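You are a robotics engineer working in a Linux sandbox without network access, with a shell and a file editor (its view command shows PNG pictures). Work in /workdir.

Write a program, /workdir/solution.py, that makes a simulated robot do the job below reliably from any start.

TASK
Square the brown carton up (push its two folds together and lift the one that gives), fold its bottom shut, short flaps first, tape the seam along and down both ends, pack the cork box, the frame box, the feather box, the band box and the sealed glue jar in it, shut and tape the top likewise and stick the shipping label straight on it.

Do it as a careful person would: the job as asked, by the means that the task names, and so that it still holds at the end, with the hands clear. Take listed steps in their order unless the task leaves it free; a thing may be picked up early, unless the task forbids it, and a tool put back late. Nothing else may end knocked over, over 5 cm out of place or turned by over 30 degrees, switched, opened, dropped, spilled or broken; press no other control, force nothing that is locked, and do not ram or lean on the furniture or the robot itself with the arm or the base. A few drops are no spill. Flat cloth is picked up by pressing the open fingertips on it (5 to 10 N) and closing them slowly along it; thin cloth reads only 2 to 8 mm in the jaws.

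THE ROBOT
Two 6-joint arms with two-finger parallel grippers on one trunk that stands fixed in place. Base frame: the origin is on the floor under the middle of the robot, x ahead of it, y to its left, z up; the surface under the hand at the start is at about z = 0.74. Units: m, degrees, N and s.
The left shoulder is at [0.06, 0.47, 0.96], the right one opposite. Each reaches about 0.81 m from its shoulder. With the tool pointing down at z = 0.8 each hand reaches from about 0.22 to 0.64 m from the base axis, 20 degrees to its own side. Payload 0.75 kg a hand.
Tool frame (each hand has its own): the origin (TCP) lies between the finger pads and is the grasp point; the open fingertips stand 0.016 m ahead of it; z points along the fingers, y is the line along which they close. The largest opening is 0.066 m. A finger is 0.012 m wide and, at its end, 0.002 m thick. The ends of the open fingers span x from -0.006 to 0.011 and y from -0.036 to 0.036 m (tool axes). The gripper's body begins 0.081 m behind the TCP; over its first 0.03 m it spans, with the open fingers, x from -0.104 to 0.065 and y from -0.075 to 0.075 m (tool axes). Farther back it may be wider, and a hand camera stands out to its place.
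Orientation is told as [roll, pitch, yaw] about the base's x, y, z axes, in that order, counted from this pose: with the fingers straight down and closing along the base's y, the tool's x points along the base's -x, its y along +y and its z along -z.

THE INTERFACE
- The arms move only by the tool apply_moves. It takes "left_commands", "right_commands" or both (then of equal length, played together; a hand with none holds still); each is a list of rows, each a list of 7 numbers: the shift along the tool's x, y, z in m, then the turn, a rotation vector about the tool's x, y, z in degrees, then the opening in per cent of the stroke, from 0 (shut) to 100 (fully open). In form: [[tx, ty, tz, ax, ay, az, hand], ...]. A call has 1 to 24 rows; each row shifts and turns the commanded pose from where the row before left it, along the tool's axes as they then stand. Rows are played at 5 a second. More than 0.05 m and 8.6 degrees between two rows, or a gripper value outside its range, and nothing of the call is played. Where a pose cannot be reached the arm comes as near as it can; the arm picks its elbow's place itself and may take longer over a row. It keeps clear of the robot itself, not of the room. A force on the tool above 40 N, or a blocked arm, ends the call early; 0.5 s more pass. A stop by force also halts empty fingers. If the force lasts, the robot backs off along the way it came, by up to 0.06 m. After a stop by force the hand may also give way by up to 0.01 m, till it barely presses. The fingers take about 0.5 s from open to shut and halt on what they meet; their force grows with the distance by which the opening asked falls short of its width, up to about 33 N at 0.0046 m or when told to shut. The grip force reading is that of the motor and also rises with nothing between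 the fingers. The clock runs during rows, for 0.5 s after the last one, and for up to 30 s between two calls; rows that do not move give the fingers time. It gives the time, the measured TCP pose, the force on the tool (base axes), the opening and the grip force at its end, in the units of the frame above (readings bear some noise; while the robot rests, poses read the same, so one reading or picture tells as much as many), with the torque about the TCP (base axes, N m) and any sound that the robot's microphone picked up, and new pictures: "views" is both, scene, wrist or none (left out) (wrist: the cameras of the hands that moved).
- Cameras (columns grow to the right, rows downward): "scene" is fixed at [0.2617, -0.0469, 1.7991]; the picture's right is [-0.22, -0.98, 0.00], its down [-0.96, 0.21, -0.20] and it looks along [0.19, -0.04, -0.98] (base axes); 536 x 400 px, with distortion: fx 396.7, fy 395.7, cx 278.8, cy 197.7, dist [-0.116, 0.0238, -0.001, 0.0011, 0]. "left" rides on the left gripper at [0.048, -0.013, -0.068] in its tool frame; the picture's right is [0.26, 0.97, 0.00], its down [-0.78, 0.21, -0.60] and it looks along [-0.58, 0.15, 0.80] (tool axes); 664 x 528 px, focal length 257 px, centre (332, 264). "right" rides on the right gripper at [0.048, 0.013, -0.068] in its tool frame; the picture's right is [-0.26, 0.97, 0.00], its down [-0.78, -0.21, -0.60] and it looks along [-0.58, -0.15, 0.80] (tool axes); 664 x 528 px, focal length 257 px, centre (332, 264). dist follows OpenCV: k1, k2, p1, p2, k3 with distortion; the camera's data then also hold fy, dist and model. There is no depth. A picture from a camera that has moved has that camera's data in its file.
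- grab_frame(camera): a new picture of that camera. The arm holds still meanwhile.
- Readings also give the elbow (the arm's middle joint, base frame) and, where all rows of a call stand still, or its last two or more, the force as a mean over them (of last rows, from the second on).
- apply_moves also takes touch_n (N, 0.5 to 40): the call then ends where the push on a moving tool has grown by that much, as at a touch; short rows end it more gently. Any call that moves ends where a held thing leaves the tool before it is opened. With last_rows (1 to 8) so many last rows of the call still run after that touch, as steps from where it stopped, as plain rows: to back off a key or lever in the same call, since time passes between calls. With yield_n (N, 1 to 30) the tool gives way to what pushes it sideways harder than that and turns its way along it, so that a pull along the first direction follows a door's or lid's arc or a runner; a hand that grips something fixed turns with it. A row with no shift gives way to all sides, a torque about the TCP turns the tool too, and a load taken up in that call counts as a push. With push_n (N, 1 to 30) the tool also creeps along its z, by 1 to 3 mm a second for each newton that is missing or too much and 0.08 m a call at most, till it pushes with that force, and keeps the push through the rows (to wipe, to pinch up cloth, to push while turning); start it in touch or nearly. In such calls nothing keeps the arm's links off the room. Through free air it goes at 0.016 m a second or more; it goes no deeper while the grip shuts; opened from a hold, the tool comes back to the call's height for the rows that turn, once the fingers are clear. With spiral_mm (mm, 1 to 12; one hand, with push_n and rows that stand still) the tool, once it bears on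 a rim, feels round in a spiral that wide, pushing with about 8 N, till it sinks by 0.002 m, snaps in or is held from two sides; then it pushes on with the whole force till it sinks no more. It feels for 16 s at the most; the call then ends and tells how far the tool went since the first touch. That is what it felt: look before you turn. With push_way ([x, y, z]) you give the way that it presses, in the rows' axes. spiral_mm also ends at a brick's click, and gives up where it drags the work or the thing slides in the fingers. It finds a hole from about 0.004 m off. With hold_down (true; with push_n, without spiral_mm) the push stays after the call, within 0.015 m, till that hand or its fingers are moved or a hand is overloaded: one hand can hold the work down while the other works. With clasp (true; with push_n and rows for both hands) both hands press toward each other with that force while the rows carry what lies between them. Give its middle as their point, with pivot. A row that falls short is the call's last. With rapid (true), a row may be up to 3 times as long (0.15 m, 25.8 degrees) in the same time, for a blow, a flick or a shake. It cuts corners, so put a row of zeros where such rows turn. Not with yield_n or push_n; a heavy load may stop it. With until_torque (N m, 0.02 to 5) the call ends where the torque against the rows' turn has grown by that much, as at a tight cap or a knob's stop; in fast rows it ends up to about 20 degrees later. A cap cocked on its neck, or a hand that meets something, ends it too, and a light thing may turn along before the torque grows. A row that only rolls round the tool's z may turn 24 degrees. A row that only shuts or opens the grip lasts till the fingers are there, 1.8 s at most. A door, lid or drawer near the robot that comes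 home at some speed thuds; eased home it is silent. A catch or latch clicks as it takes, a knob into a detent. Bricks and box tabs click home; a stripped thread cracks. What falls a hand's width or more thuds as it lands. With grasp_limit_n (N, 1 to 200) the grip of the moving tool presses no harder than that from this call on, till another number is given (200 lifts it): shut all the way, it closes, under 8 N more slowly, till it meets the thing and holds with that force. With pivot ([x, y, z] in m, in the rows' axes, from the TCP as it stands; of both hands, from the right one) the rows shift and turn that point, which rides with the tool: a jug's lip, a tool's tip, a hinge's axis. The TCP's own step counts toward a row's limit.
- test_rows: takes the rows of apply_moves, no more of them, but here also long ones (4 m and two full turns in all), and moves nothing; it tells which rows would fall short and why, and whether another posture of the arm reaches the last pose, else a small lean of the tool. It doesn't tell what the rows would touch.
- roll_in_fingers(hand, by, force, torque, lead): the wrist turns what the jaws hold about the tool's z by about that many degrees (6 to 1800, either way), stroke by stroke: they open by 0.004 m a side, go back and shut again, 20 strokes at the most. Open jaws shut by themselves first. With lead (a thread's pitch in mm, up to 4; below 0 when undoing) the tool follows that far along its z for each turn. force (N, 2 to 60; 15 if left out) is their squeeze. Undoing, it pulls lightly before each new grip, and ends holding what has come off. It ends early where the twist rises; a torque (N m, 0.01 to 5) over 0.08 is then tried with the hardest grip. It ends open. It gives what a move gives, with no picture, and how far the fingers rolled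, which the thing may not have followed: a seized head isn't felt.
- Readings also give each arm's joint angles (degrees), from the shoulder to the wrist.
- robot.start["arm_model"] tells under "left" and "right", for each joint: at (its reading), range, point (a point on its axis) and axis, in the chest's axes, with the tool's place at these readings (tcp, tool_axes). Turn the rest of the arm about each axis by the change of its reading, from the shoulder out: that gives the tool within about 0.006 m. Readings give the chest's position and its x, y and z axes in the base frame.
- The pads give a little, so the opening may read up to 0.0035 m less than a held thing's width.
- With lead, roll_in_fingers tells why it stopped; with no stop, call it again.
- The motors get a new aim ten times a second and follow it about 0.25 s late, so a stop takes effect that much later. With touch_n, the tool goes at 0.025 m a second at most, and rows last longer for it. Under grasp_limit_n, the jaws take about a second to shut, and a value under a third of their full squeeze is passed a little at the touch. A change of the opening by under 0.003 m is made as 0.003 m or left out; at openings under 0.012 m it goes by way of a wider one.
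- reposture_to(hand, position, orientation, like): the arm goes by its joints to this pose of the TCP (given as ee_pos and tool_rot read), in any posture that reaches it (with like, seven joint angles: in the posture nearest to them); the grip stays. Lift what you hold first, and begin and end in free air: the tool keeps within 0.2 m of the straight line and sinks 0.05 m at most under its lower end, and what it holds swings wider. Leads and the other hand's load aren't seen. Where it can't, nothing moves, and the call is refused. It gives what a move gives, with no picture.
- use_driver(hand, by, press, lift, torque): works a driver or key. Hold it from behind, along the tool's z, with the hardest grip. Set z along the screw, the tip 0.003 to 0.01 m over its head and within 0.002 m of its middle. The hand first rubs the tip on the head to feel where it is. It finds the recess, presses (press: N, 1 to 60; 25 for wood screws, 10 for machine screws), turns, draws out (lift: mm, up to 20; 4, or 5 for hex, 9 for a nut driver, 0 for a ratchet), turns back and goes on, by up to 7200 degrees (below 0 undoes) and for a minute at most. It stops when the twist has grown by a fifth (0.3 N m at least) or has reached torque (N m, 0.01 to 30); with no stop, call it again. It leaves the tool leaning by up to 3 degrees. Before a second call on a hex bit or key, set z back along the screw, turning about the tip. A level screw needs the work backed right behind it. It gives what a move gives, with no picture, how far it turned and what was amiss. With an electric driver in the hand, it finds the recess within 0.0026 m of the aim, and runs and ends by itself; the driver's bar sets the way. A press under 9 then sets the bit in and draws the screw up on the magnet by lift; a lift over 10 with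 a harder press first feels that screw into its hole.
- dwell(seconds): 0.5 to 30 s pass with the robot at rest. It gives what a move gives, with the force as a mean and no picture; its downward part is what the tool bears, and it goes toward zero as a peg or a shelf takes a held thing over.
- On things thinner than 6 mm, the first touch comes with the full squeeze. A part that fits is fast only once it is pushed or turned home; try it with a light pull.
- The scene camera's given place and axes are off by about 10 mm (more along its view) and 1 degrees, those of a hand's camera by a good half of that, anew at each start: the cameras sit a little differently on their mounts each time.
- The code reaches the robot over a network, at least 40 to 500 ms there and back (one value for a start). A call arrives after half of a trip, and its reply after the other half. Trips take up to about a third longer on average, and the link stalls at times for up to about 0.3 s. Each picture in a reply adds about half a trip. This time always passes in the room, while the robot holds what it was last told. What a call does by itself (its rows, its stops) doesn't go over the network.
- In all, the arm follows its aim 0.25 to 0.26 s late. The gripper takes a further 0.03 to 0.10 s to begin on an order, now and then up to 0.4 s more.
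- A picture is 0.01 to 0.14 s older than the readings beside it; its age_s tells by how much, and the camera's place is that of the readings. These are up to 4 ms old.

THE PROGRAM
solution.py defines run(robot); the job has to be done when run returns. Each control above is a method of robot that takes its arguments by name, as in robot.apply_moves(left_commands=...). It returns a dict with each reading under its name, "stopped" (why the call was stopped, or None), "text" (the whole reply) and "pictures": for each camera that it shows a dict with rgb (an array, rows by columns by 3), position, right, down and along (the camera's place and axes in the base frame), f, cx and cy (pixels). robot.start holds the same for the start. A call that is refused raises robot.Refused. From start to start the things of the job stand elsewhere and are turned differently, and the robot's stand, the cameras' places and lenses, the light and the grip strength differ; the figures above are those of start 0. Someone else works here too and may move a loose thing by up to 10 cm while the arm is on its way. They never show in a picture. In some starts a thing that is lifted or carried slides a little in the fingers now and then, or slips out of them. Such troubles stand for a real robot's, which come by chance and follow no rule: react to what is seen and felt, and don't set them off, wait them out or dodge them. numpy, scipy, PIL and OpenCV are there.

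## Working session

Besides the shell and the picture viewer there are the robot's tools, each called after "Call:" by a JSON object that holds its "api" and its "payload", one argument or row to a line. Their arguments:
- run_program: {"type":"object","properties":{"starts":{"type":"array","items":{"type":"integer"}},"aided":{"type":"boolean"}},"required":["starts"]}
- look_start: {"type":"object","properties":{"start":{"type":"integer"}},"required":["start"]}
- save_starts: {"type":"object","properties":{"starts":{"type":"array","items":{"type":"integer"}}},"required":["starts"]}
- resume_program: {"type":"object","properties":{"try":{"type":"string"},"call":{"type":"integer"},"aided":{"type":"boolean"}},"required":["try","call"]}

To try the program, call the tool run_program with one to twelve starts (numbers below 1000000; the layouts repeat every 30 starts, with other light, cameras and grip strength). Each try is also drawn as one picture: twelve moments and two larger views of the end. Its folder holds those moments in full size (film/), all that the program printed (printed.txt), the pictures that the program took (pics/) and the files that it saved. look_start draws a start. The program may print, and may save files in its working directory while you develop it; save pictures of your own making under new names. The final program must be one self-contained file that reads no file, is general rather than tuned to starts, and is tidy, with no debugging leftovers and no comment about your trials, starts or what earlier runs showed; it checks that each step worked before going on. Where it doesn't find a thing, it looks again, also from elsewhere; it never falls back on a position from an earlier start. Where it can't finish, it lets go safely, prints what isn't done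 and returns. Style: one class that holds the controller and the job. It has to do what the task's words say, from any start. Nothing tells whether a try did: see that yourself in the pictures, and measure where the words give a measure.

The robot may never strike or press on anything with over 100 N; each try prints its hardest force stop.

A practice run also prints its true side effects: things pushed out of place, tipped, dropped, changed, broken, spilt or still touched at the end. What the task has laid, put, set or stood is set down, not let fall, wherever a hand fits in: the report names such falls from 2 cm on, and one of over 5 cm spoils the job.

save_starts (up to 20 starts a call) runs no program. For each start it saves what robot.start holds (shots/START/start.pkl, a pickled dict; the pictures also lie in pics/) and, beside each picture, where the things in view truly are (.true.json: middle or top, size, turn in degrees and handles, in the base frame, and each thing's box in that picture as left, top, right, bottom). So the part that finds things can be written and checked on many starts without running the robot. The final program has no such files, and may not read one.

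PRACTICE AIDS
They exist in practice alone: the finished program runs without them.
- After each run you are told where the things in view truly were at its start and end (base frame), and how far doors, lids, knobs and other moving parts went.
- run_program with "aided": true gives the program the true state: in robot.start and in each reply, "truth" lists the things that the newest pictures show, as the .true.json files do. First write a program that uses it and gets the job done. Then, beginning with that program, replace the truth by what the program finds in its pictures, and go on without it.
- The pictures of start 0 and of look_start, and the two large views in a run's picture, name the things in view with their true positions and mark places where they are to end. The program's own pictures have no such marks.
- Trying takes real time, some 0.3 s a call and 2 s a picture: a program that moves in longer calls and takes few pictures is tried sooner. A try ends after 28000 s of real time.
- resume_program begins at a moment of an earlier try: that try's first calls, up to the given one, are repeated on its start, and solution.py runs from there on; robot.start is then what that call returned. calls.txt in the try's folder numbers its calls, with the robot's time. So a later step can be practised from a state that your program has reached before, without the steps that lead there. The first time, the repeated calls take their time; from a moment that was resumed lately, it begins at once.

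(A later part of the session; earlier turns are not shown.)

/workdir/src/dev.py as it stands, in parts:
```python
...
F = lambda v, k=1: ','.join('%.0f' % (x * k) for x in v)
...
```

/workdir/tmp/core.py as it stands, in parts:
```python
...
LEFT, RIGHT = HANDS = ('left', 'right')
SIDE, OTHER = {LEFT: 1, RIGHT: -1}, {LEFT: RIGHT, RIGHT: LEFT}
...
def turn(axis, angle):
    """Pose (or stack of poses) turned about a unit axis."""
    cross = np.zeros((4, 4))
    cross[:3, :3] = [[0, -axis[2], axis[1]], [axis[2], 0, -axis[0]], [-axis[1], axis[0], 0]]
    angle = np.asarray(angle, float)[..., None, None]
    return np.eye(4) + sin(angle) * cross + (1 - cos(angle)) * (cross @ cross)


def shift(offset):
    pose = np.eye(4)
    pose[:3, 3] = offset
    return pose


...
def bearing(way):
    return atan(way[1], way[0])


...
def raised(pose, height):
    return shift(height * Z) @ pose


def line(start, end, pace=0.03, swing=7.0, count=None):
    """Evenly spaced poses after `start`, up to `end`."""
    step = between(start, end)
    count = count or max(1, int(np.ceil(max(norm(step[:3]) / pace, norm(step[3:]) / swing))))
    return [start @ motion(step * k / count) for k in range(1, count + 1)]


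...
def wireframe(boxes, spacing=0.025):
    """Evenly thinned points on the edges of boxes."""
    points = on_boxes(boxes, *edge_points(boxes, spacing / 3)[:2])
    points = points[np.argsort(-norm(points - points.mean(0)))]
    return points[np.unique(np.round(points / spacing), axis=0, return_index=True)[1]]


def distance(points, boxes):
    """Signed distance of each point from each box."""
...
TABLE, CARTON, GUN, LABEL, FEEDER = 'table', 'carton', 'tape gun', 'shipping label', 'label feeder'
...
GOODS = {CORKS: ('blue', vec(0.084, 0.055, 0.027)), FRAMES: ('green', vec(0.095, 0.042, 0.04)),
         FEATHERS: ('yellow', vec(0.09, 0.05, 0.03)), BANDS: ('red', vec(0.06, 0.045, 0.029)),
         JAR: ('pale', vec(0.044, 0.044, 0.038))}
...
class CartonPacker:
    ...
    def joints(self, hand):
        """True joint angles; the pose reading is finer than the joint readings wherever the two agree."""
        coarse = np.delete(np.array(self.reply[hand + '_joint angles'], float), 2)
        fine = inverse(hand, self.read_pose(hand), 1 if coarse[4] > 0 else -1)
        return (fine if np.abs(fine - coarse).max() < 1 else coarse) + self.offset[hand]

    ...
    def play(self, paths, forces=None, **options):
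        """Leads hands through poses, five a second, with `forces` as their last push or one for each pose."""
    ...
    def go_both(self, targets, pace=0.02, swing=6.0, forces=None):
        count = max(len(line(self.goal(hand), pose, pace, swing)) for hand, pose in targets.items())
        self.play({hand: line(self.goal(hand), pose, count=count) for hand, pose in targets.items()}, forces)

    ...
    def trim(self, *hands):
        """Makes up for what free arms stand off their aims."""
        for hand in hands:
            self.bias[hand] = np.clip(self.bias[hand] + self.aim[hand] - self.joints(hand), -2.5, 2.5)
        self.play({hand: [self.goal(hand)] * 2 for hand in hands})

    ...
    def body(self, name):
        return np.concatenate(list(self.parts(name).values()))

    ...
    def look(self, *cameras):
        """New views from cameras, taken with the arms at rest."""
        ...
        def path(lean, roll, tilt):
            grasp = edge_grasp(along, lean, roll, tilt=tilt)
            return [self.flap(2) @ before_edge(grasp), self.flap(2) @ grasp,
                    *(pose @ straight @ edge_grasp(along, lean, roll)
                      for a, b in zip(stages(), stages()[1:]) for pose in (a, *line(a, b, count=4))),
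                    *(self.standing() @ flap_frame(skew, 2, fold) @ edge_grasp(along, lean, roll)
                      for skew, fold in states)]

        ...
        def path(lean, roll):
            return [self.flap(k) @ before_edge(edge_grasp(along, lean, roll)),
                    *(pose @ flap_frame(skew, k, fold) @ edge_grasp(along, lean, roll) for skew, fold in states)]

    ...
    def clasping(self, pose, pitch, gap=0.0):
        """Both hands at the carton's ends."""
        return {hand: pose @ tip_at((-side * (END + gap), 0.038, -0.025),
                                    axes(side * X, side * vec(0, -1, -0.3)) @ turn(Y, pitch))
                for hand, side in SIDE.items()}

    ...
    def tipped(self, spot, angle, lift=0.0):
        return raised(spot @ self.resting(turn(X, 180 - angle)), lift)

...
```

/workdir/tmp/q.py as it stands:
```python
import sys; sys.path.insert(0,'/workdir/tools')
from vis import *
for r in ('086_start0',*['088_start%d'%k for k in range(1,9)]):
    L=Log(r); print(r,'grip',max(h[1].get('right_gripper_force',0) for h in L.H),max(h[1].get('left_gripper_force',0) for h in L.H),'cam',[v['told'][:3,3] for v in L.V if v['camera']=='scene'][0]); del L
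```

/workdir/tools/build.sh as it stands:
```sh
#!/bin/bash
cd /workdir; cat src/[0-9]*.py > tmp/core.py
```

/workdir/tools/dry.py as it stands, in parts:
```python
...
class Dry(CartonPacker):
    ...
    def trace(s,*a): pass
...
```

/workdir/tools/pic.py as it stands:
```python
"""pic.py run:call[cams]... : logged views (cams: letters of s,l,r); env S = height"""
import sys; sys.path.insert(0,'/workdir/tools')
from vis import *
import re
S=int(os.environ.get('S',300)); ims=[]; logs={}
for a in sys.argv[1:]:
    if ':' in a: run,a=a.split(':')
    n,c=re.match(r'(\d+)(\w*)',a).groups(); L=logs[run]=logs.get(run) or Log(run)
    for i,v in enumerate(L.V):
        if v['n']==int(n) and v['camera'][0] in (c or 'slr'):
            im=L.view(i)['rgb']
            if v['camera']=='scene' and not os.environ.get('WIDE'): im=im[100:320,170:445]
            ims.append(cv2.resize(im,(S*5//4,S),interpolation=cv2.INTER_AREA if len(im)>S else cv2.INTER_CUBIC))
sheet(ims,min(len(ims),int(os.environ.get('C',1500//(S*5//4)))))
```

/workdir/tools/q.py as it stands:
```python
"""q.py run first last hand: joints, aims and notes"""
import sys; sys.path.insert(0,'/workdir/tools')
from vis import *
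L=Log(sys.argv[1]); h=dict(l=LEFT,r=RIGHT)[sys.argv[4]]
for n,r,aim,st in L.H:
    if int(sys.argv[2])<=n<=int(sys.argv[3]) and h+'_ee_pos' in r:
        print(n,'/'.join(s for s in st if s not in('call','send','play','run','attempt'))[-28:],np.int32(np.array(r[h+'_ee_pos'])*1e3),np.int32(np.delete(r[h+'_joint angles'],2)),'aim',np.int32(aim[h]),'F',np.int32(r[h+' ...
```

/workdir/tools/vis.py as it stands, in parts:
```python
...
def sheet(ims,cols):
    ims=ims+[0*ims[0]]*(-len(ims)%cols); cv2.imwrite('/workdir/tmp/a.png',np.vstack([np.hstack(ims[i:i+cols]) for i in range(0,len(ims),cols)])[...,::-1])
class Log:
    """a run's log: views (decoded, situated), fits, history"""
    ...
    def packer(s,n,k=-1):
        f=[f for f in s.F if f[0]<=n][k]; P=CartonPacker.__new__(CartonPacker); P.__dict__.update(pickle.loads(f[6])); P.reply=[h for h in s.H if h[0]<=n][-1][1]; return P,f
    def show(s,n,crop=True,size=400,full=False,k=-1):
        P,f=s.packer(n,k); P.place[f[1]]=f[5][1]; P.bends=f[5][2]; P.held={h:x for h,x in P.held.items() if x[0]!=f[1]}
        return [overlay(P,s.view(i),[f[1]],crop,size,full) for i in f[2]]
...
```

```bash
cd /workdir && cat src/72_stand.py
```

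```text
    # ------------------------------------------------------------------ handling the open carton

    def flap(self, k, fold=None):
        """The frame of one of the flaps at the end that is being worked on."""
        return self.place[CARTON] @ flap_frame(self.bends[0], k, self.bends[1 + k] if fold is None else fold)

    def standing(self, spot=WORK_SPOT, yaw=WORK_YAW):
        """The carton's pose when it stands at a spot, on its lower flaps' edges or on its shut bottom."""
        return shift((*spot, self.table + (FACE if self.bends[5] > 45 else LONG_HINGE + FLAP))) @ turn(Z, yaw)

    def upright(self):
        return self.place[CARTON][2, 2] > 0.5

    def take_flap(self, hand, grasp, spread):
        """Shuts a hand on its long flap."""
        k = LONG_FLAP[hand]
        for _ in range(4):
            self.move(hand, self.flap(k) @ before_edge(grasp), 0.045)
            if self.see(CARTON, ('scene', hand), spread) < 0.02:
                self.go(hand, self.flap(k) @ grasp, 0.01)
                self.trim(hand)
                self.grip(hand, 0)
                if self.clamped(hand):
                    return
                self.leave_flap(hand)
        raise RuntimeError(f'the {hand} hand does not get hold of the flap')

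    def leave_flap(self, hand):
        self.held.pop(hand, None)
        self.grip(hand, 0.045)
        self.go_by(hand, 0.05 * self.flap(LONG_FLAP[hand])[:3, 2], 0.015)

    def stand_up(self, along, states):
        """The right hand takes the carton by its flap and holds it upright over the work spot.

        Gives the grasp, one with which the hand can follow the flap through states.
        """
        def stages():
            lying = self.place[CARTON]
            middle = self.standing()[:3, 3] + (0.02, -0.03, 0.07)
            return raised(lying, 0.06), axes(Z, np.cross(Z, lying[:3, 0]), middle), raised(self.standing(), 0.06)

        def path(lean, roll, tilt):
            grasp = edge_grasp(along, lean, roll, tilt=tilt)
            return [self.flap(2) @ before_edge(grasp), self.flap(2) @ grasp,
                    *(pose @ straight @ edge_grasp(along, lean, roll)
                      for a, b in zip(stages(), stages()[1:]) for pose in (a, *line(a, b, count=4))),
                    *(self.standing() @ flap_frame(skew, 2, fold) @ edge_grasp(along, lean, roll)
                      for skew, fold in states)]

        straight = flap_frame(self.bends[0], 2, self.bends[3])
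        lean, roll, tilt = self.best(RIGHT, itertools.product(range(-40, 41, 10), (0, 180), (0, 8, 16, 22)), path,
                                     lambda lean, roll, tilt: 0.1 * abs(lean) + 0.15 * tilt,
                                     opening=0.045, skip=[CARTON])
        self.take_flap(RIGHT, edge_grasp(along, lean, roll, tilt=tilt), LYING)
        grasp = edge_grasp(along, lean, roll)
        lifted, upright, over = stages()
        self.held[RIGHT] = CARTON, np.linalg.inv(straight @ grasp)
        self.go(RIGHT, self.holding_at(RIGHT, lifted), 0.01, 3)
        self.go(RIGHT, self.holding_at(RIGHT, upright), 0.012, 4)
        self.move(RIGHT, self.holding_at(RIGHT, over))
        self.go(RIGHT, self.holding_at(RIGHT, raised(over, -0.045)), 0.01)
        self.trim(RIGHT)
        self.place[CARTON] = self.pose_of(CARTON)
        del self.held[RIGHT]
        if not self.clamped(RIGHT):
            raise RuntimeError('the carton slipped out of the fingers')
        return grasp

    def work_flaps(self, pose, grasps, states):
        """Leads the long flaps through states, each the angle between the walls and the flaps' fold."""
        self.play({hand: [pose @ flap_frame(skew, LONG_FLAP[hand], fold) @ grasp for skew, fold in states]
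                   for hand, grasp in grasps.items()})

    def flap_grasp(self, hand, along, pose, states):
        """The grasp with which a hand can follow its long flap through states."""
        def path(lean, roll):
            return [self.flap(k) @ before_edge(edge_grasp(along, lean, roll)),
                    *(pose @ flap_frame(skew, k, fold) @ edge_grasp(along, lean, roll) for skew, fold in states)]

        k = LONG_FLAP[hand]
        return edge_grasp(along, *self.best(hand, itertools.product((20, 30, 40, 50, 60), (0, 180)), path,
                                            lambda lean, roll: 0.05 * lean, opening=0.045, skip=[CARTON]))

    def spread_flaps(self, pose, grasps, fold):
        """Both hands bend the long flaps outward, out of the way; then the left one lets go."""
        self.work_flaps(pose, grasps, np.linspace((90, 0), (90, fold), 14))
        self.wait(5)
        self.trace('spread')
        self.work_flaps(pose, grasps, np.linspace((90, fold), (90, fold / 2), 8))
        self.place[CARTON], self.bends[[0, 1, 3]] = pose, (90, fold / 2, fold / 2)
        self.leave_flap(LEFT)

    def set_down(self, pose, grasp):
        """The right hand draws the carton by its near flap to a pose, just clear of the table, and lets go."""
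        grip = flap_frame(self.bends[0], 2, self.bends[3]) @ grasp
        self.play({RIGHT: [raised(stage @ grip, 0.008) for stage in line(self.place[CARTON], pose, 0.008, 3)]})
        self.go(RIGHT, pose @ grip, 0.003)
        self.place[CARTON] = pose
        self.leave_flap(RIGHT)
        self.see(CARTON, ('scene', RIGHT), STANDING)

    def square_walls(self):
        """Stands the carton bottom up and folds its corners the other way, so far that they spring back square."""
        pose, peak = raised(self.standing(), 0.015), 152
        states = [(self.bends[0], 0), (peak, 0), (90, 0), (90, -15), (90, -30)]
        grasps = {RIGHT: self.stand_up(0.075, states)}
        for _ in range(4):
            grasps[LEFT] = self.flap_grasp(LEFT, 0.075, pose, states)
            self.take_flap(LEFT, grasps[LEFT], HANGING)
            self.work_flaps(pose, grasps, np.linspace((self.bends[0], 0), (peak, 0), 24))
            self.wait(10)
            self.trace('peak')
            self.work_flaps(pose, grasps, np.linspace((peak, 0), (90, 0), 18))
            self.spread_flaps(pose, grasps, -30)
            self.see(CARTON, spread=HANGING)
            miss = 90 - self.bends[0]
            if abs(miss) < 4:
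                break
            peak = np.clip(peak + 1.6 * miss, 20, 172) if miss * (peak - 90) > 0 else 90 + 15 * np.sign(miss)
        self.set_down(self.standing(), grasps[RIGHT])
        if abs(self.bends[0] - 90) > 7:
            raise RuntimeError('the carton does not stay square')

    def shift_carton(self, spot=WORK_SPOT, yaw=WORK_YAW, within=0.02):
        """Draws the standing carton to a place by its near flap, unless it is there."""
        target = self.standing(spot, yaw)
        for _ in range(4):
            step = between(self.place[CARTON], target)
            if norm(step[:3]) < within and norm(step[3:]) < 300 * within:
                return
            self.park(LEFT)
            if not self.upright():
                self.set_down(target, self.stand_up(0, []))
                continue
            local = flap_frame(self.bends[0], 2, self.bends[3])
            grasp = edge_grasp(0, *self.best(
                RIGHT, itertools.product((0, 20, 40, -20), (0, 180)),
                lambda *hold: [pose @ local @ edge_grasp(0, *hold, depth) for pose, depth in
                               ((self.place[CARTON], -0.02), (self.place[CARTON], 0.04), (target, 0.04))],
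                lambda lean, roll: 0.1 * abs(lean - 20), opening=0.045, skip=[CARTON]), 0.04)
            self.take_flap(RIGHT, grasp, STANDING)
            self.set_down(target, grasp)
        raise RuntimeError('the carton does not come to its place')
```

```bash
cd /workdir && sed -n 1660,1663p runs/100_start26/solution.py; sed 's/ *$//' runs/100_start26/printed.txt | awk '$1>=161 && $1<=328' | cut -c1-150 | grep -v " see " | head -30; python3 tools/q.py 100_start26 213 220 l | cut -c1-170; sed 's/ *$//' runs/100_start21/printed.txt | awk '$1>=297 && $1<=352' | cut -c1-170 | head -20
```

```text
        self.trace('pinch')
        self.opening[hand] = 0.05
        self.play({hand: [*line(self.goal(hand), deep, 0.008), *way[:-10:-1], at(0.052, 0.05, *hold),
                          at(0.052, 0.08, *hold)]})
  173 short at 409,-148,867/143 nz-90 err -13,13,-0/0.9 sq 78(90) bb-13 rb23 fb-12 l e-9,-3,5 F-9,13,-2 r e2,-2,-1 F-2,-2,0
  178 pinch at 402,-141,868/143 nz-90 err -6,5,-1/0.9 sq 87(90) rb110 bb-13 fb-12 l e4,-5,25 F7,-12,9 r e2,-2,-0 F-3,-3,1
  182 fold 65 score 31 k1 at 401,-140,867/143 nz-90 err 0,1,-0/-0.1 sq 87(88) rb64 bb-13 fb-12 l e1,1,2 F-8,14,-4 r e0,-1,1 F1,0,-4
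  191 short at 390,-138,867/141 nz-90 err 9,-1,-1/1.3 sq 83(87) fb-12 lb22 rb64 bb-13 l e-3,-2,-2 F-3,4,4 r e6,-8,7 F11,2,3
  197 pinch at 398,-146,868/142 nz-90 err 1,6,-1/0.5 sq 91(87) lb152 fb-12 rb64 bb-13 ft4 l e-4,-2,-2 F0,-1,0 r e0,1,-0 F-8,-3,2
  201 fold 90 score 92 k3 at 396,-148,867/142 nz-90 err 0,1,0/-0.5 sq 91(91) fb-12 lb88 rb64 bb-13 l e-1,-2,-5 F-1,1,-4 r e-0,0,-1 F0,0,-4
  214 short at 396,-148,867/142 nz-90 err 0,-0,-1/-0.2 sq 91(91) bb-13 rb64 lb88 fb-12 l e0,1,0 F-6,15,-4 r e-0,1,-1 F-2,-1,1
  220 pinch at 399,-151,867/142 nz-90 err -2,3,-2/-0.4 sq 89(91) rb155 bb-13 lb88 fb-12 l e2,-1,4 F5,-11,1 r e1,-1,-1 F-2,-1,-1
  220 MISHAP fold_short_flaps:1725 fold_short_flap:1662 play:632 at 399,-151,867/142 nz-90 err -2,3,-2/-0.4 sq 89(91) rb155 bb-13 lb88 fb-12 l e2,-1,4
  249 short at 397,-149,867/142 nz-90 err 0,0,-1/-0.2 sq 92(92) bb-13 rb93 lb88 fb-12 l e-1,0,0 F-6,16,-4 r e-0,0,-1 F-0,0,0
  255 pinch at 399,-152,867/142 nz-90 err -2,3,-2/-0.4 sq 89(92) rb154 bb-13 lb88 l e1,-1,1 F7,-15,2 r e0,-0,-1 F-3,1,0
  255 MISHAP fold_short_flaps:1725 fold_short_flap:1662 play:632 at 399,-152,867/142 nz-90 err -2,3,-2/-0.4 sq 89(92) rb154 bb-13 lb88 l e1,-1,1 F7,-1
  284 short at 395,-149,867/142 nz-90 err 0,1,-0/0.0 sq 91(92) bb-13 rb93 lb88 fb-12 l e-1,1,-0 F-5,13,-3 r e-0,0,-0 F0,-0,2
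  290 pinch at 398,-152,867/142 nz-90 err -2,3,-0/0.1 sq 89(92) rb152 bb-12 lb88 l e2,-0,1 F7,-14,1 r e1,0,-1 F-4,0,-2
  294 fold 94 score 54 k1 at 398,-152,867/142 nz-90 err -0,1,-0/-0.4 sq 89(91) rb93 bb-12 lb88 fb-12 l e1,1,-6 F-4,7,-1 r e0,0,0 F0,1,-4
  318 short at 389,-133,868/143 nz-90 err 0,0,-1/-0.3 sq 88(88) fb-11 lb88 rb93 bb-13 l e-1,-0,-2 F-6,10,-0 r e0,-2,1 F10,5,1
  324 pinch at 389,-132,867/142 nz-90 err 0,-1,-1/-0.1 sq 88(88) lb153 fb-11 rb93 l e-1,1,-2 F-1,1,-1 r e-1,2,1 F-5,-3,5
  328 fold 90 score 82 k3 at 390,-133,867/142 nz-90 err 1,2,-0/1.0 sq 89(89) fb-11 lb90 rb93 bb-13 l e1,1,-7 F-7,11,-5 r e0,1,-2 F0,1,-4
213 short_flap/see/see/look/look [ 228 -100 1016] [ 71  35  49   5  73 -63] aim [ 70  35  48   9  74 -60] F [-5 11 -3]
214 _short_flaps/fold_short_flap [ 270 -127  968] [ 68  47  36   6  74 -65] aim [ 67  47  34  10  75 -62] F [-6 14 -4]
215 _short_flaps/fold_short_flap [ 303 -116  899] [ 65  48  48   8  62 -71] aim [ 63  48  47  12  62 -69] F [ 3 -2  5]
216 ort_flaps/fold_short_flap/go [ 304 -121  898] [ 65  49  45   8  64 -71] aim [ 63  50  43  12  64 -69] F [-6 14  0]
217 ort_flaps/fold_short_flap/go [ 301 -116  896] [ 65  47  49   8  61 -71] aim [ 63  48  48  12  62 -69] F [  9 -14   0]
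218 ort_flaps/fold_short_flap/go [ 294 -111  894] [ 65  46  53   8  59 -71] aim [ 64  46  52  13  60 -69] F [-2  4 -1] stopped in row 3
219 ort_flaps/fold_short_flap/go [ 294 -111  894] [ 65  45  53   9  59 -72] aim [ 64  46  52  13  60 -69] F [  5 -11   1]
220 t_flaps/fold_short_flap/wait [ 294 -111  894] [ 65  45  53   9  59 -72] aim [ 64  46  52  13  60 -69] F [  5 -11   0]
  297 tape [0.93 1.   0.95] [90. 90. 90. 89. 90.  1. -1. -0. -1.] at 406,-136,866/142 nz-90 err 1,-1,0/-0.2 sq 89(90) lb93 rb92 bb90 fb90 l e1,0,1 F-1,6,-2 r e0,0,-1 F-9,
  308 see carto sh0.83 x1 d1 at 406,-136,866/142 nz-90 err 1,-1,0/-0.4 sq 89(90) rb92 lb93 bb90
  313 clasp at 349,-117,866/109 nz-90 err 58,-20,0/32.8 sq 89(90) lb93 rb91 fb90 bb90 l e-0,-1,-1 F-3,10,-4 r e5,-6,1 F14,-18,-3
  336 MISHAP turn_over:2028 tip_over:2014 clasp:1988 see:2353 see:1102 ?
  339 see carto sh0.91 x5 d76 ?
  349 see carto sh0.14 x7 d8 at 349,-114,866/109 nz-90 err 4,-5,-10/0.2 sq 89(91) rb91 lb93 bb90
```

```bash
cd /workdir && python3 - <<'E'
import sys; sys.path.insert(0,'/workdir/tools')
from vis import *
L=Log('100_start21')
for f in L.F:
    if 308<=f[0]<=352 and f[1]==CARTON: print(f[0],f[2],'start',f[3][0][:3,3].round(3),'%.0f'%bearing(f[3][0][:3,0]),'nz%.1f'%f[3][0][2,2],'-> %.2f'%f[5][0],f[5][1][:3,3].round(3),'%.0f'%bearing(f[5][1][:3,0]),f[5][2].round() if f is L.F[-1] else '') if f[5][0]>.3 else 0
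k=[i for i,f in enumerate(L.F) if f[0]>313][0]; n=L.F[k][0]; print(n,L.F[k][5][2])
P,f=L.packer(n,k); print(P.fixtures[1][:3,3])
sheet(L.show(n,False,500,False,k),3)
E
```

```text
308 [106, 107, 108] start [ 0.407 -0.137  0.866] -38 nz-1.0 -> 0.83 [ 0.407 -0.137  0.866] -38 
317 [109, 110, 111] start [ 0.375 -0.19   0.865] -72 nz-1.0 -> 0.32 [ 0.373 -0.178  0.865] -71 
317 [109, 110, 111] start [ 0.415 -0.19   0.865] -132 nz-1.0 -> 0.33 [ 0.422 -0.189  0.865] -137 
335 [112, 113, 114, 115, 116] start [ 0.375 -0.185  0.865] -72 nz-1.0 -> 0.37 [ 0.372 -0.175  0.865] -71 
335 [112, 113, 114, 115, 116] start [ 0.34  -0.075  0.865] -72 nz-1.0 -> 0.34 [ 0.341 -0.086  0.865] -71 
335 [112, 113, 114, 115, 116] start [ 0.36  -0.145  0.865] -72 nz-1.0 -> 0.43 [ 0.356 -0.13   0.865] -71 
339 [117] start [ 0.42  -0.09   0.865] -72 nz-1.0 -> 0.32 [ 0.408 -0.095  0.867] -74 
339 [117] start [ 0.325 -0.035  0.865] -72 nz-1.0 -> 0.31 [ 0.332 -0.056  0.855] -72 
339 [117] start [ 0.375 -0.185  0.865] -72 nz-1.0 -> 0.57 [ 0.372 -0.175  0.862] -71 
339 [117] start [ 0.39  -0.225  0.865] -72 nz-1.0 -> 0.33 [ 0.387 -0.216  0.86 ] -70 
339 [117] start [ 0.34  -0.075  0.865] -72 nz-1.0 -> 0.91 [ 0.355 -0.126  0.856] -71 
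349 [120, 121, 122] start [ 0.355 -0.126  0.856] -71 nz-1.0 -> 0.53 [ 0.353 -0.119  0.856] -70 
349 [120, 121, 122] start [ 0.27  -0.005  0.856] -131 nz-1.0 -> 0.32 [0.259 0.002 0.856] -141 
349 [120, 121, 122] start [ 0.38  -0.195  0.856] -71 nz-1.0 -> 0.32 [ 0.377 -0.189  0.856] -71 
317 [90.032  0.     0.     0.     0.    90.    90.    90.    90.   ]
[ 0.77  -0.267  0.844]
```

View /workdir/tmp/a.png

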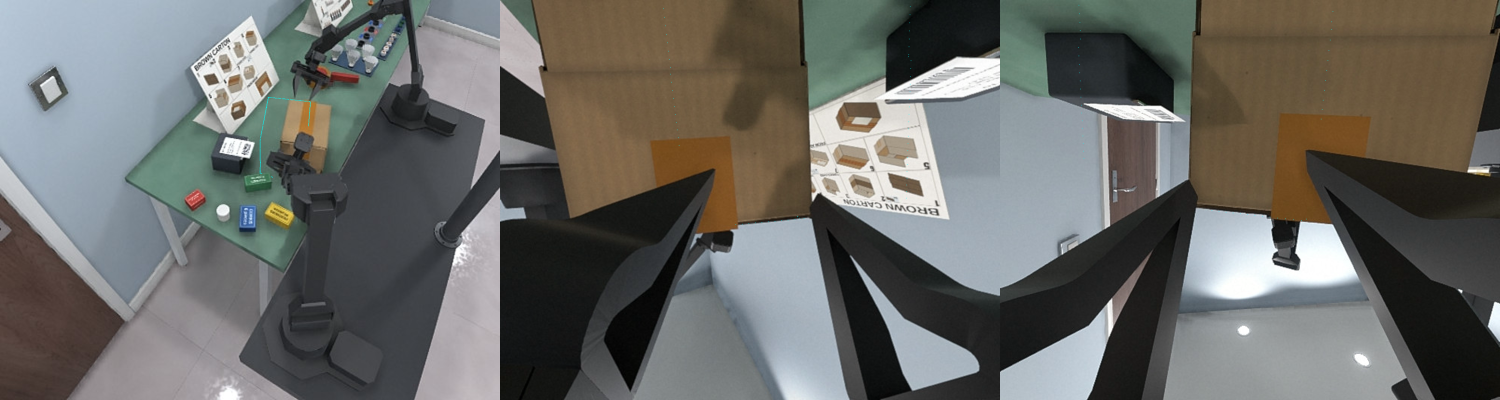

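```bash
cd /workdir && python3 - <<'E'
import sys; sys.path.insert(0,'/workdir/tools')
from vis import *
L=Log('100_start21')
k=[i for i,f in enumerate(L.F) if f[0]>313][0]; n=L.F[k][0]
P,f=L.packer(n,k); print(P.place[CARTON][:3,3],bearing(P.place[CARTON][:3,0]),P.place[LABEL][:3,3],bearing(P.place[LABEL][:3,0]))
for nm in (FEEDER,LABEL,GUN,*GOODS): print(nm,distance(wireframe(P.place[nm]@P.body(nm),.01),P.place[CARTON]@P.body(CARTON)).min().round(3))
E
python3 tools/q.py 100_start21 309 316 l | cut -c1-170; python3 tools/q.py 100_start21 309 316 r | cut -c1-170; sed -n '/^def top_view/,/^def feature/p' src/30_image.py; grep -h " clasp " runs/100*/printed.txt | cut -c1-150
```

```text
[ 0.42  -0.09   0.865] -72.0 [0.556 0.025 0.814] 17.097521238051975
label feeder 0.054
shipping label 0.029
tape gun 0.304
cork box 0.15
frame box 0.014
feather box 0.127
band box 0.224
glue jar 0.192
309 _over/tip_over/clasp/go_both [279 -81 899] [ 82  36  87  99 -46 -89] aim [ 82  36  87  98 -45 -88] F [-1  7  2]
310 urn_over/tip_over/clasp/trim [280 -82 899] [ 82  36  87 100 -46 -90] aim [ 82  36  87  98 -45 -88] F [-1  6  2]
311 _over/tip_over/clasp/go_both [285 -90 897] [ 81  38  84 101 -45 -91] aim [ 81  37  84  99 -45 -90] F [-4 10  1]
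312 rn_over/tip_over/clasp/carry [285 -92 900] [ 81  38  84 101 -45 -91] aim [ 81  37  84  99 -45 -90] F [-15  16  -1]
313 rn_over/tip_over/clasp/carry [346  15 907] [ 55  19 116 -15 -18  -7] aim [ 56  19 117 -17 -18  -5] F [-2 10 -3]
314 rn_over/tip_over/clasp/carry [349  16 902] [ 55  20 117 -14 -19  -9] aim [ 56  20 117 -16 -19  -6] F [-4 16  4]
315 rn_over/tip_over/clasp/carry [347  18 898] [ 55  20 117 -15 -19  -8] aim [ 56  20 117 -16 -19  -6] F [0 1 2]
316 _over/tip_over/clasp/go_both [337  44 902] [ 54  16 123 -17 -22  -8] aim [ 54  16 123 -17 -22  -6] F [ 3 -5 -3]
309 _over/tip_over/clasp/go_both [ 488 -252  905] [   8   51   60   52  106 -143] aim [   9   51   59   49  106 -144] F [13  0 -2]
310 urn_over/tip_over/clasp/trim [ 487 -252  909] [   8   50   59   52  106 -143] aim [   9   51   59   49  106 -144] F [ 0  0 -4]
311 _over/tip_over/clasp/go_both [ 482 -247  911] [   9   48   62   52  105 -144] aim [  10   49   63   50  104 -145] F [16  0 -3]
312 rn_over/tip_over/clasp/carry [ 481 -249  910] [   9   48   63   52  105 -144] aim [  10   49   63   50  104 -145] F [ 22 -11  -1]
313 rn_over/tip_over/clasp/carry [ 430 -224  916] [   9   23  109   72   69 -147] aim [  11   24  110   70   68 -148] F [ 13 -18  -2]
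314 rn_over/tip_over/clasp/carry [ 429 -223  911] [  10   24  109   72   69 -148] aim [  11   24  110   70   68 -149] F [  6 -18   2]
315 rn_over/tip_over/clasp/carry [ 428 -222  909] [  10   24  109   72   69 -148] aim [  11   24  110   70   68 -149] F [-1 -4  1]
316 _over/tip_over/clasp/go_both [ 435 -246  911] [   6   25  108   70   72 -148] aim [   7   25  109   67   71 -150] F [-7  0  1]
def top_view(views, colour, height, screens):
    """How surely each cell of GRID has a colour at a height, over the views that see it."""
    points = GRID + height * Z
    seen = [np.reshape([in_sight(view, strip, screens) for strip in points.reshape(10, -1, 3)], GRID.shape[:2])
            for view in views]
    votes = [sample(tinted(view, colour), project(view, points)) for view in views]
    return np.sum(np.multiply(seen, votes), 0) / np.maximum(np.sum(seen, 0), 1)


def footprint(boxes, radius=64):
    """The cells that boxes cover, seen from above, round the origin in the middle."""
    image = np.zeros((2 * radius + 1,) * 2, np.float32)
    for box in boxes:
        cv2.fillConvexPoly(image, cv2.convexHull(np.int32(apply(box, CORNERS)[:, 1::-1] / CELL + radius + 0.5)), 1)
    return image


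def feature_tracks(views):
  348 clasp at 407,-140,867/110 nz-90 err -7,-1,-1/31.7 sq 88(91) rb90 lb90 bb90 fb90 l e1,-1,-0 F-1,10,-4 r e5,-7,1 F14,-17,-3
  360 clasp at 419,-133,871/109 nz-89 err -13,-5,-5/1.3 sq 88(91) lb90 rb90 bb90 fb90 l e-3,-2,-4 F-8,17,0 r e1,-1,1 F8,-15,-4
  354 clasp at 380,-166,867/109 nz-90 err 18,38,-1/32.2 sq 89(90) lb93 rb93 fb90 bb90 l e-1,2,-4 F-10,23,-1 r e-1,-4,-0 F12,-17,-3
  366 clasp at 422,-152,875/109 nz-90 err -44,-13,-9/0.3 sq 89(90) rb93 lb93 bb90 l e-2,-2,2 F-8,18,4 r e1,-1,2 F-2,-15,3
  416 clasp at 423,-131,864/112 nz-90 err -27,2,0/32.1 sq 88(92) rb92 lb90 bb90 l e1,-0,-0 F-2,10,-3 r e3,-5,1 F12,-16,-4
  428 clasp at 418,-132,869/110 nz-90 err 7,3,-5/1.3 sq 88(92) rb92 lb90 bb90 fb90 l e-3,-3,-3 F-2,10,-6 r e3,-1,0 F14,-16,-4
  302 clasp at 424,-129,864/112 nz-90 err -31,-1,1/34.0 sq 88(91) rb94 lb90 bb90 l e-1,1,-2 F-3,10,-4 r e4,-4,2 F14,-16,-3
  314 clasp at 418,-130,869/109 nz-89 err 9,1,-5/1.7 sq 88(91) rb94 lb90 bb90 l e-3,-0,-3 F-3,10,-7 r e2,-0,0 F14,-14,-5
  313 clasp at 349,-117,866/109 nz-90 err 58,-20,0/32.8 sq 89(90) lb93 rb91 fb90 bb90 l e-0,-1,-1 F-3,10,-4 r e5,-6,1 F14,-18,-3
  354 clasp at 419,-92,882/109 nz-90 err -67,-27,-26/0.4 sq 89(91) rb91 lb93 bb90 l e-2,-2,-0 F-6,17,-6 r e1,-1,1 F-0,-17,3
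  344 clasp at 426,-133,867/111 nz-90 err -19,-5,-0/33.0 sq 88(92) rb92 lb95 bb90 l e1,-2,-1 F-1,7,-3 r e3,-7,1 F12,-16,-4
  356 clasp at 419,-132,872/110 nz-89 err 6,0,-5/1.2 sq 88(92) lb95 rb92 bb90 fb90 l e-4,-2,-1 F-4,10,-6 r e2,-1,0 F13,-16,-6
  325 clasp at 361,-150,869/107 nz-89 err 47,13,-2/32.1 sq 90(90) lb95 rb94 fb91 bb90 l e2,2,-5 F-2,9,-4 r e0,-6,2 F12,-17,-2
  337 clasp at 417,-131,873/107 nz-89 err -54,-18,-6/0.9 sq 90(90) lb94 rb94 bb90 fb91 l e-0,-0,-2 F-10,23,3 r e-1,-2,3 F-1,-19,2
  352 clasp at 424,-169,866/111 nz-90 err -31,30,-0/32.4 sq 88(91) rb96 lb94 bb90 l e3,2,-0 F-12,25,1 r e2,-4,1 F13,-16,-3
  364 clasp at 419,-171,871/109 nz-89 err 7,1,-6/1.3 sq 88(91) rb96 lb94 bb90 l e-3,-2,-2 F-2,9,-7 r e2,-0,1 F16,-17,-6
  292 clasp at 375,-159,865/109 nz-90 err 22,34,-0/32.1 sq 89(91) lb94 rb93 bb90 fb90 l e-0,1,-2 F-5,13,-4 r e3,-4,1 F13,-17,-3
  304 clasp at 398,-151,871/109 nz-89 err -21,-8,-6/0.2 sq 89(91) lb93 rb92 bb90 fb90 l e-2,-1,-3 F-9,19,4 r e2,-0,3 F-0,-15,3
  429 clasp at 426,-133,867/111 nz-90 err -30,5,-1/31.8 sq 88(92) rb93 lb90 bb90 l e2,-2,-0 F-2,10,-4 r e3,-6,2 F12,-18,-3
  441 clasp at 418,-133,872/110 nz-90 err 11,1,-6/1.8 sq 88(92) lb90 rb93 bb90 fb90 l e-3,-3,-2 F-3,9,-6 r e3,-1,1 F13,-15,-5
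```

```bash
cd /workdir && cat tools/ex.sh tools/mk.sh tools/ed.py; cat > tmp/e1.py <<'E'
def main(P):
    start=P.place[CARTON]; spot=shift((0.42,-0.09,0))@turn(Z,-72); way=[P.tipped(spot,0,l) for l in (.006,.003,0)]
    pitch,push=30,16
    def carry(poses, force):
        P.play(P.clasping(np.array(poses), pitch), {hand: side * force * poses[-1][:3, 0] for hand, side in SIDE.items()})
    P.go_both(P.clasping(start, pitch, 0.012)); P.trim(*HANDS); P.go_both(P.clasping(start, pitch), 0.003)
    carry([start]*5,push); P.trace('sq'); P.look('scene',*HANDS)
    ps=line(raised(start, 0.006), way[0], 0.006, 2)
    for i in range(0,len(ps),3):
        carry(ps[i:i+3],push); P.place[CARTON]=ps[i:i+3][-1]; P.look('scene',*HANDS); P.trace('c'); print(P.joints(LEFT).round(),P.aim[LEFT].round())
E
python3 tools/q.py 100_start21 306 308 l | cut -c1-170
```

```text
#!/bin/bash
# ex.sh run call file.py : resume at a call where a fit was made, run main(P) of the file
cd /workdir; tools/build.sh; cat tmp/core.py src/dev.py $3 > solution.py
python3 -c "
import pickle,zlib,sys
F=pickle.load(open('runs/$1/log.pkl','rb'))[1]; f=[f for f in F if f[0]<=$2][-1]; st=pickle.loads(f[6])
if f[1] in st['place'] and f[5][0]>.5: st['place'][f[1]]=f[5][1]; st['bends']=f[5][2]
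print('STATE=',repr(zlib.compress(pickle.dumps((0,f[0],pickle.dumps(st)))))); print('resume at call',f[0],file=sys.stderr)" >> solution.py
python3 -m py_compile solution.py
#!/bin/bash
# mk.sh [stop] [run step]   (env RETRY=1)
cd /workdir; tools/build.sh; cat tmp/core.py src/dev.py > solution.py; echo "STOP=${1:-99}; RETRY=${RETRY:-0}" >> solution.py
if [ -n "$2" ]; then python3 -c "
import pickle,zlib,sys
m=pickle.load(open('runs/$2/marks.pkl','rb'))[$3]; print('STATE=',repr(zlib.compress(pickle.dumps(m)))); print('resume at call',m[1],file=sys.stderr)" >> solution.py; fi
python3 -m py_compile solution.py
"""rep(file, name, text): replace a def (method or function) by name;  sub(file, old, new)"""
import re,glob
def _files(): return sorted(glob.glob('/workdir/src/[0-9]*.py'))+['/workdir/src/dev.py']*bool(glob.glob('/workdir/src/dev.py'))
def rep(name,text):
    for f in _files():
        s=open(f).read(); m=re.search(r'^( *)def %s\(.*\n(?:(?:\1 .*)?\n)*'%name,s,re.M)
        if m:
            tail=len(m[0])-len(m[0].rstrip('\n'))
            open(f,'w').write(s[:m.start()]+(text.strip('\n')+'\n'*tail if text else '')+s[m.end():]); return
    raise SystemExit('no def '+name)
def sub(old,new):
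    hits=[f for f in _files() for _ in range(open(f).read().count(old))]
    if len(hits)!=1: raise SystemExit(f'{len(hits)} hits for {old[:70]!r}')
    s=open(hits[0]).read(); open(hits[0],'w').write(s.replace(old,new))
306 r/tip_over/clasp/move/travel [266 -70 899] [ 83  34  90  99 -47 -87] aim [ 84  34  90  97 -47 -85] F [ 0 -1  1]
307 r/tip_over/clasp/move/travel [266 -70 899] [ 83  34  90  99 -47 -87] aim [ 84  34  90  97 -47 -85] F [0 0 1]
308 clasp/see/see/look/look [266 -70 899] [ 83  34  90  99 -47 -87] aim [ 84  34  90  97 -47 -85] F [0 0 2]
```

```bash
cd /workdir && tools/ex.sh 100_start21 308 tmp/e1.py
```

```text
resume at call 308
```

Call:
{"api": "resume_program", "payload": {
  "try": "100_start21",
  "call": 308,
  "aided": true
}}

```text
start 21: the program ran to its end; ended at 772 s after 17 calls; force stops 0; side effects: order carton right is still touched; order carton left is still touched; picture: runs/101_start21/film.png
truly, at the start (base frame, m): cork box middle [0.305, 0.04, 0.753], turned -74.0 degrees; brown carton inside top [0.373, -0.159, 0.819], turned -103.0 degrees; frame box middle [0.434, 0.083, 0.76], turned 41.0 degrees; feather box middle [0.301, 0.159, 0.755], turned 0.0 degrees; band box middle [0.59, 0.256, 0.754], turned -108.0 degrees; sealed glue jar middle [0.471, 0.25, 0.759], turned -31.0 degrees; shipping label middle [0.556, 0.026, 0.815], turned -73.0 degrees; brown carton left wall middle [0.423, -0.14, 0.748], turned to 2.0 degrees (shut 90.0, open 0.0); brown carton left bottom flap middle [0.341, -0.121, 0.748], turned to 0.0 degrees (shut 90.0, open 0.0); brown carton front bottom flap middle [0.33, -0.15, 0.742], turned to -0.0 degrees (shut 90.0, open 0.0); brown carton back wall middle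 [0.384, -0.315, 0.751], turned to 178.0 degrees (shut 90.0, open 0.0); brown carton back bottom flap middle [0.297, -0.296, 0.751], turned to 0.0 degrees (shut 90.0, open 0.0); brown carton left top flap middle [0.506, -0.159, 0.748], turned to 0.0 degrees (shut 90.0, open 0.0); brown carton front top flap middle [0.504, -0.189, 0.742], turned to -0.0 degrees (shut 90.0, open 0.0); brown carton back top flap middle [0.471, -0.335, 0.751], turned to 0.0 degrees (shut 90.0, open 0.0); label feeder middle [0.581, 0.034, 0.777], turned -73.0 degrees
truly, at the end (base frame, m): brown carton middle [0.418, -0.095, 0.867], turned 109.0 degrees; cork box middle [0.39, 0.222, 0.753], turned 120.0 degrees; brown carton inside top [0.346, -0.119, 0.911], turned 109.0 degrees; frame box middle [0.434, 0.083, 0.76], turned 41.0 degrees; feather box middle [0.301, 0.159, 0.755], turned 0.0 degrees; band box middle [0.59, 0.256, 0.754], turned -108.0 degrees; sealed glue jar middle [0.471, 0.25, 0.759], turned -31.0 degrees; shipping label middle [0.556, 0.026, 0.815], turned -73.0 degrees; brown carton right wall middle [0.31, -0.017, 0.866], turned to 88.8 degrees (shut 90.0, open 0.0); brown carton left wall middle [0.38, -0.219, 0.867], turned to 88.8 degrees (shut 90.0, open 0.0); brown carton left bottom flap middle [0.368, -0.183, 0.912], turned to 92.7 degrees (shut 90.0, open 0.0); brown carton right bottom flap middle [0.322, -0.053, 0.913], turned to 91.1 degrees (shut 90.0, open 0.0); brown carton front bottom flap middle [0.382, -0.107, 0.917], turned to 90.4 degrees (shut 90.0, open 0.0); brown carton right top flap middle [0.311, -0.017, 0.782], turned to 0.1 degrees (shut 90.0, open 0.0); brown carton back bottom flap middle [0.308, -0.129, 0.917], turned to 90.3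 degrees (shut 90.0, open 0.0); brown carton back wall middle [0.272, -0.141, 0.867], turned to 91.2 degrees (shut 90.0, open 0.0)
truly, parts that move: brown carton left wall turns from 90 (shut) to 0 (open) degrees: 2 at the start, 2 to 135 on the way, 88.8 at the end; brown carton left bottom flap turns from 90 (shut) to 0 (open) degrees: 0 at the start, 0 to 154.4 on the way, 92.7 at the end; brown carton front bottom flap turns from 90 (shut) to 0 (open) degrees: -0 at the start, -25 to 90.5 on the way, 90.4 at the end; brown carton back wall turns from 90 (shut) to 0 (open) degrees: 178 at the start, 45 to 178 on the way, 91.2 at the end; brown carton back bottom flap turns from 90 (shut) to 0 (open) degrees: 0 at the start, -27.9 to 90.4 on the way, 90.3 at the end; brown carton left top flap turns from 90 (shut) to 0 (open) degrees: 0 at the start, 0 to 0 on the way, 0 at the end; brown carton front top flap turns from 90 (shut) to 0 (open) degrees: -0 at the start, -0.8 to 2.7 on the way, 1.1 at the end; brown carton back top flap turns from 90 (shut) to 0 (open) degrees: 0 at the start, 0 to 6 on the way, 1.5 at the end
```

```bash
cd /workdir && sed 's/ *$//' runs/101_start21/printed.txt | cut -c1-170 | head -30; S=240 C=5 python3 tools/pic.py 101_start21:313l 315l 317l 319l 321l 313r 315r 317r 319r 321r
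```

```text
  312 sq at 407,-138,866/143 nz-90 err -0,2,0/-0.7 sq 89(90) lb93 rb92 bb90 l e-5,-4,-1 F-16,14,-2 r e3,-4,2 F16,-12,-1
  315 c at 404,-136,866/137 nz-90 err 5,8,6/-1.0 sq 89(90) lb93 rb91 bb90 fb90 l e-5,-4,-2 F-12,3,-3 r e4,-3,1 F24,-12,-2
[ 79.  33.  94.  91. -38. -85.] [ 79.  32.  94.  91. -38. -85.]
  317 c at 395,-137,866/131 nz-90 err 16,17,6/-0.9 sq 89(90) lb93 rb91 bb90 fb90 l e-4,-2,-2 F-11,5,-3 r e4,-4,1 F22,-14,-3
[ 76.  28. 102.  78. -31. -77.] [ 75.  28. 102.  78. -31. -78.]
  319 c at 383,-137,866/125 nz-90 err 31,25,6/-0.9 sq 89(90) lb93 rb91 bb90 fb90 l e-3,-3,-3 F-9,8,-4 r e4,-5,-0 F21,-16,-3
[ 71.  25. 108.  61. -24. -66.] [ 71.  24. 108.  61. -24. -66.]
  321 c at 370,-134,866/119 nz-90 err 46,30,6/-0.6 sq 89(90) lb93 rb91 fb90 bb90 l e-0,-2,-2 F-6,8,-4 r e5,-7,1 F18,-18,-2
[ 66.  22. 113.  37. -20. -48.] [ 66.  22. 113.  37. -20. -48.]
  323 c at 356,-126,866/113 nz-90 err 63,30,6/-0.9 sq 89(90) lb93 rb91 fb90 bb90 l e-0,-2,-2 F-3,11,-4 r e4,-6,1 F14,-17,-4
[ 60.  21. 116.   4. -18. -23.] [ 60.  20. 116.   5. -18. -23.]
  325 c at 345,-118,866/109 nz-90 err 75,28,5/-0.9 sq 89(90) lb93 rb91 fb90 bb90 l e1,-1,-3 F-2,11,-4 r e5,-6,1 F14,-19,-3
[ 56.  20. 117. -17. -19.  -6.] [ 56.  20. 117. -17. -19.  -6.]
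ALL DONE 325
END 23:45:35 cpu 1 pics 21 MB 106 gripN 0.2
```

View /workdir/tmp/a.png

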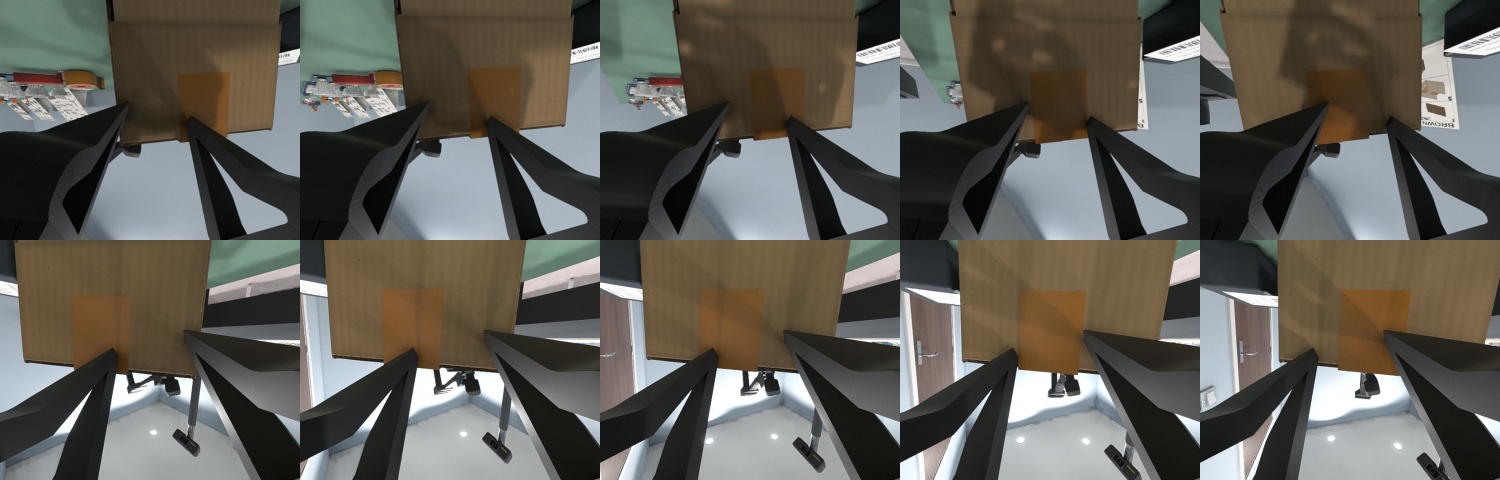

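```bash
cd /workdir && cat > tmp/e1.py <<'E'
def main(P):
    start=P.place[CARTON]; spot=shift((0.42,-0.09,0))@turn(Z,-72); way=[P.tipped(spot,0,l) for l in (.018,.003,0)]
    pitch,push=30,18
    def carry(poses, force):
        P.play(P.clasping(np.array(poses), pitch), {hand: side * force * poses[-1][:3, 0] for hand, side in SIDE.items()})
    P.go_both(P.clasping(start, pitch, 0.012)); P.trim(*HANDS); P.go_both(P.clasping(start, pitch), 0.003)
    carry([start]*5,push); P.trace('sq')
    ps=[raised(start,h) for h in (.006,.012,.018)]+line(raised(start, 0.018), way[0], 0.006, 2)
    for i in range(0,len(ps),3):
        carry(ps[i:i+3],push); P.place[CARTON]=ps[i:i+3][-1]; P.trace('c')
E
tools/ex.sh 100_start21 308 tmp/e1.py
```

```text
resume at call 308
```

Call:
{"api": "resume_program", "payload": {
  "try": "100_start21",
  "call": 308,
  "aided": true
}}

```text
start 21: the program ran to its end; ended at 767 s after 11 calls; force stops 0; side effects: order carton right is still touched; order carton left is still touched; picture: runs/102_start21/film.png
truly, at the start (base frame, m): cork box middle [0.305, 0.04, 0.753], turned -74.0 degrees; brown carton inside top [0.373, -0.159, 0.819], turned -103.0 degrees; frame box middle [0.434, 0.083, 0.76], turned 41.0 degrees; feather box middle [0.301, 0.159, 0.755], turned 0.0 degrees; band box middle [0.59, 0.256, 0.754], turned -108.0 degrees; sealed glue jar middle [0.471, 0.25, 0.759], turned -31.0 degrees; shipping label middle [0.556, 0.026, 0.815], turned -73.0 degrees; brown carton left wall middle [0.423, -0.14, 0.748], turned to 2.0 degrees (shut 90.0, open 0.0); brown carton left bottom flap middle [0.341, -0.121, 0.748], turned to 0.0 degrees (shut 90.0, open 0.0); brown carton front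 bottom flap middle [0.33, -0.15, 0.742], turned to -0.0 degrees (shut 90.0, open 0.0); brown carton back wall middle [0.384, -0.315, 0.751], turned to 178.0 degrees (shut 90.0, open 0.0); brown carton back bottom flap middle [0.297, -0.296, 0.751], turned to 0.0 degrees (shut 90.0, open 0.0); brown carton left top flap middle [0.506, -0.159, 0.748], turned to 0.0 degrees (shut 90.0, open 0.0); brown carton front top flap middle [0.504, -0.189, 0.742], turned to -0.0 degrees (shut 90.0, open 0.0); brown carton back top flap middle [0.471, -0.335, 0.751], turned to 0.0 degrees (shut 90.0, open 0.0); label feeder middle [0.581, 0.034, 0.777], turned -73.0 degrees
truly, at the end (base frame, m): brown carton middle [0.455, -0.079, 0.867], turned 111.0 degrees; cork box middle [0.39, 0.222, 0.753], turned 120.0 degrees; brown carton inside top [0.383, -0.106, 0.912], turned 111.0 degrees; frame box middle [0.434, 0.083, 0.76], turned 41.0 degrees; feather box middle [0.301, 0.159, 0.755], turned 0.0 degrees; band box middle [0.59, 0.256, 0.754], turned -108.0 degrees; sealed glue jar middle [0.471, 0.25, 0.759], turned -31.0 degrees; shipping label middle [0.556, 0.026, 0.815], turned -73.0 degrees; brown carton right wall middle [0.344, -0.005, 0.866], turned to 88.8 degrees (shut 90.0, open 0.0); brown carton right bottom flap middle [0.357, -0.04, 0.913], turned to 91.2 degrees (shut 90.0, open 0.0); brown carton left wall middle [0.42, -0.205, 0.868], turned to 88.8 degrees (shut 90.0, open 0.0); brown carton left bottom flap middle [0.407, -0.168, 0.913], turned to 92.7 degrees (shut 90.0, open 0.0); brown carton back bottom flap middle [0.345, -0.117, 0.918], turned to 90.3 degrees (shut 90.0, open 0.0); brown carton front bottom flap middle [0.419, -0.092, 0.918],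 turned to 90.4 degrees (shut 90.0, open 0.0); brown carton right top flap middle [0.345, -0.006, 0.782], turned to 0.1 degrees (shut 90.0, open 0.0); brown carton back wall middle [0.31, -0.131, 0.867], turned to 91.2 degrees (shut 90.0, open 0.0)
truly, parts that move: brown carton left wall turns from 90 (shut) to 0 (open) degrees: 2 at the start, 2 to 88.8 on the way, 88.8 at the end; brown carton left bottom flap turns from 90 (shut) to 0 (open) degrees: 0 at the start, 0 to 93 on the way, 92.7 at the end; brown carton front bottom flap turns from 90 (shut) to 0 (open) degrees: -0 at the start, -0 to 90.4 on the way, 90.4 at the end; brown carton back wall turns from 90 (shut) to 0 (open) degrees: 178 at the start, 91.2 to 178 on the way, 91.2 at the end; brown carton back bottom flap turns from 90 (shut) to 0 (open) degrees: 0 at the start, 0 to 90.3 on the way, 90.3 at the end; brown carton left top flap turns from 90 (shut) to 0 (open) degrees: 0 at the start, 0 to 0 on the way, 0 at the end; brown carton front top flap turns from 90 (shut) to 0 (open) degrees: -0 at the start, -0 to -0 on the way, -0 at the end; brown carton back top flap turns from 90 (shut) to 0 (open) degrees: 0 at the start, 0 to 0 on the way, 0 at the end
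```

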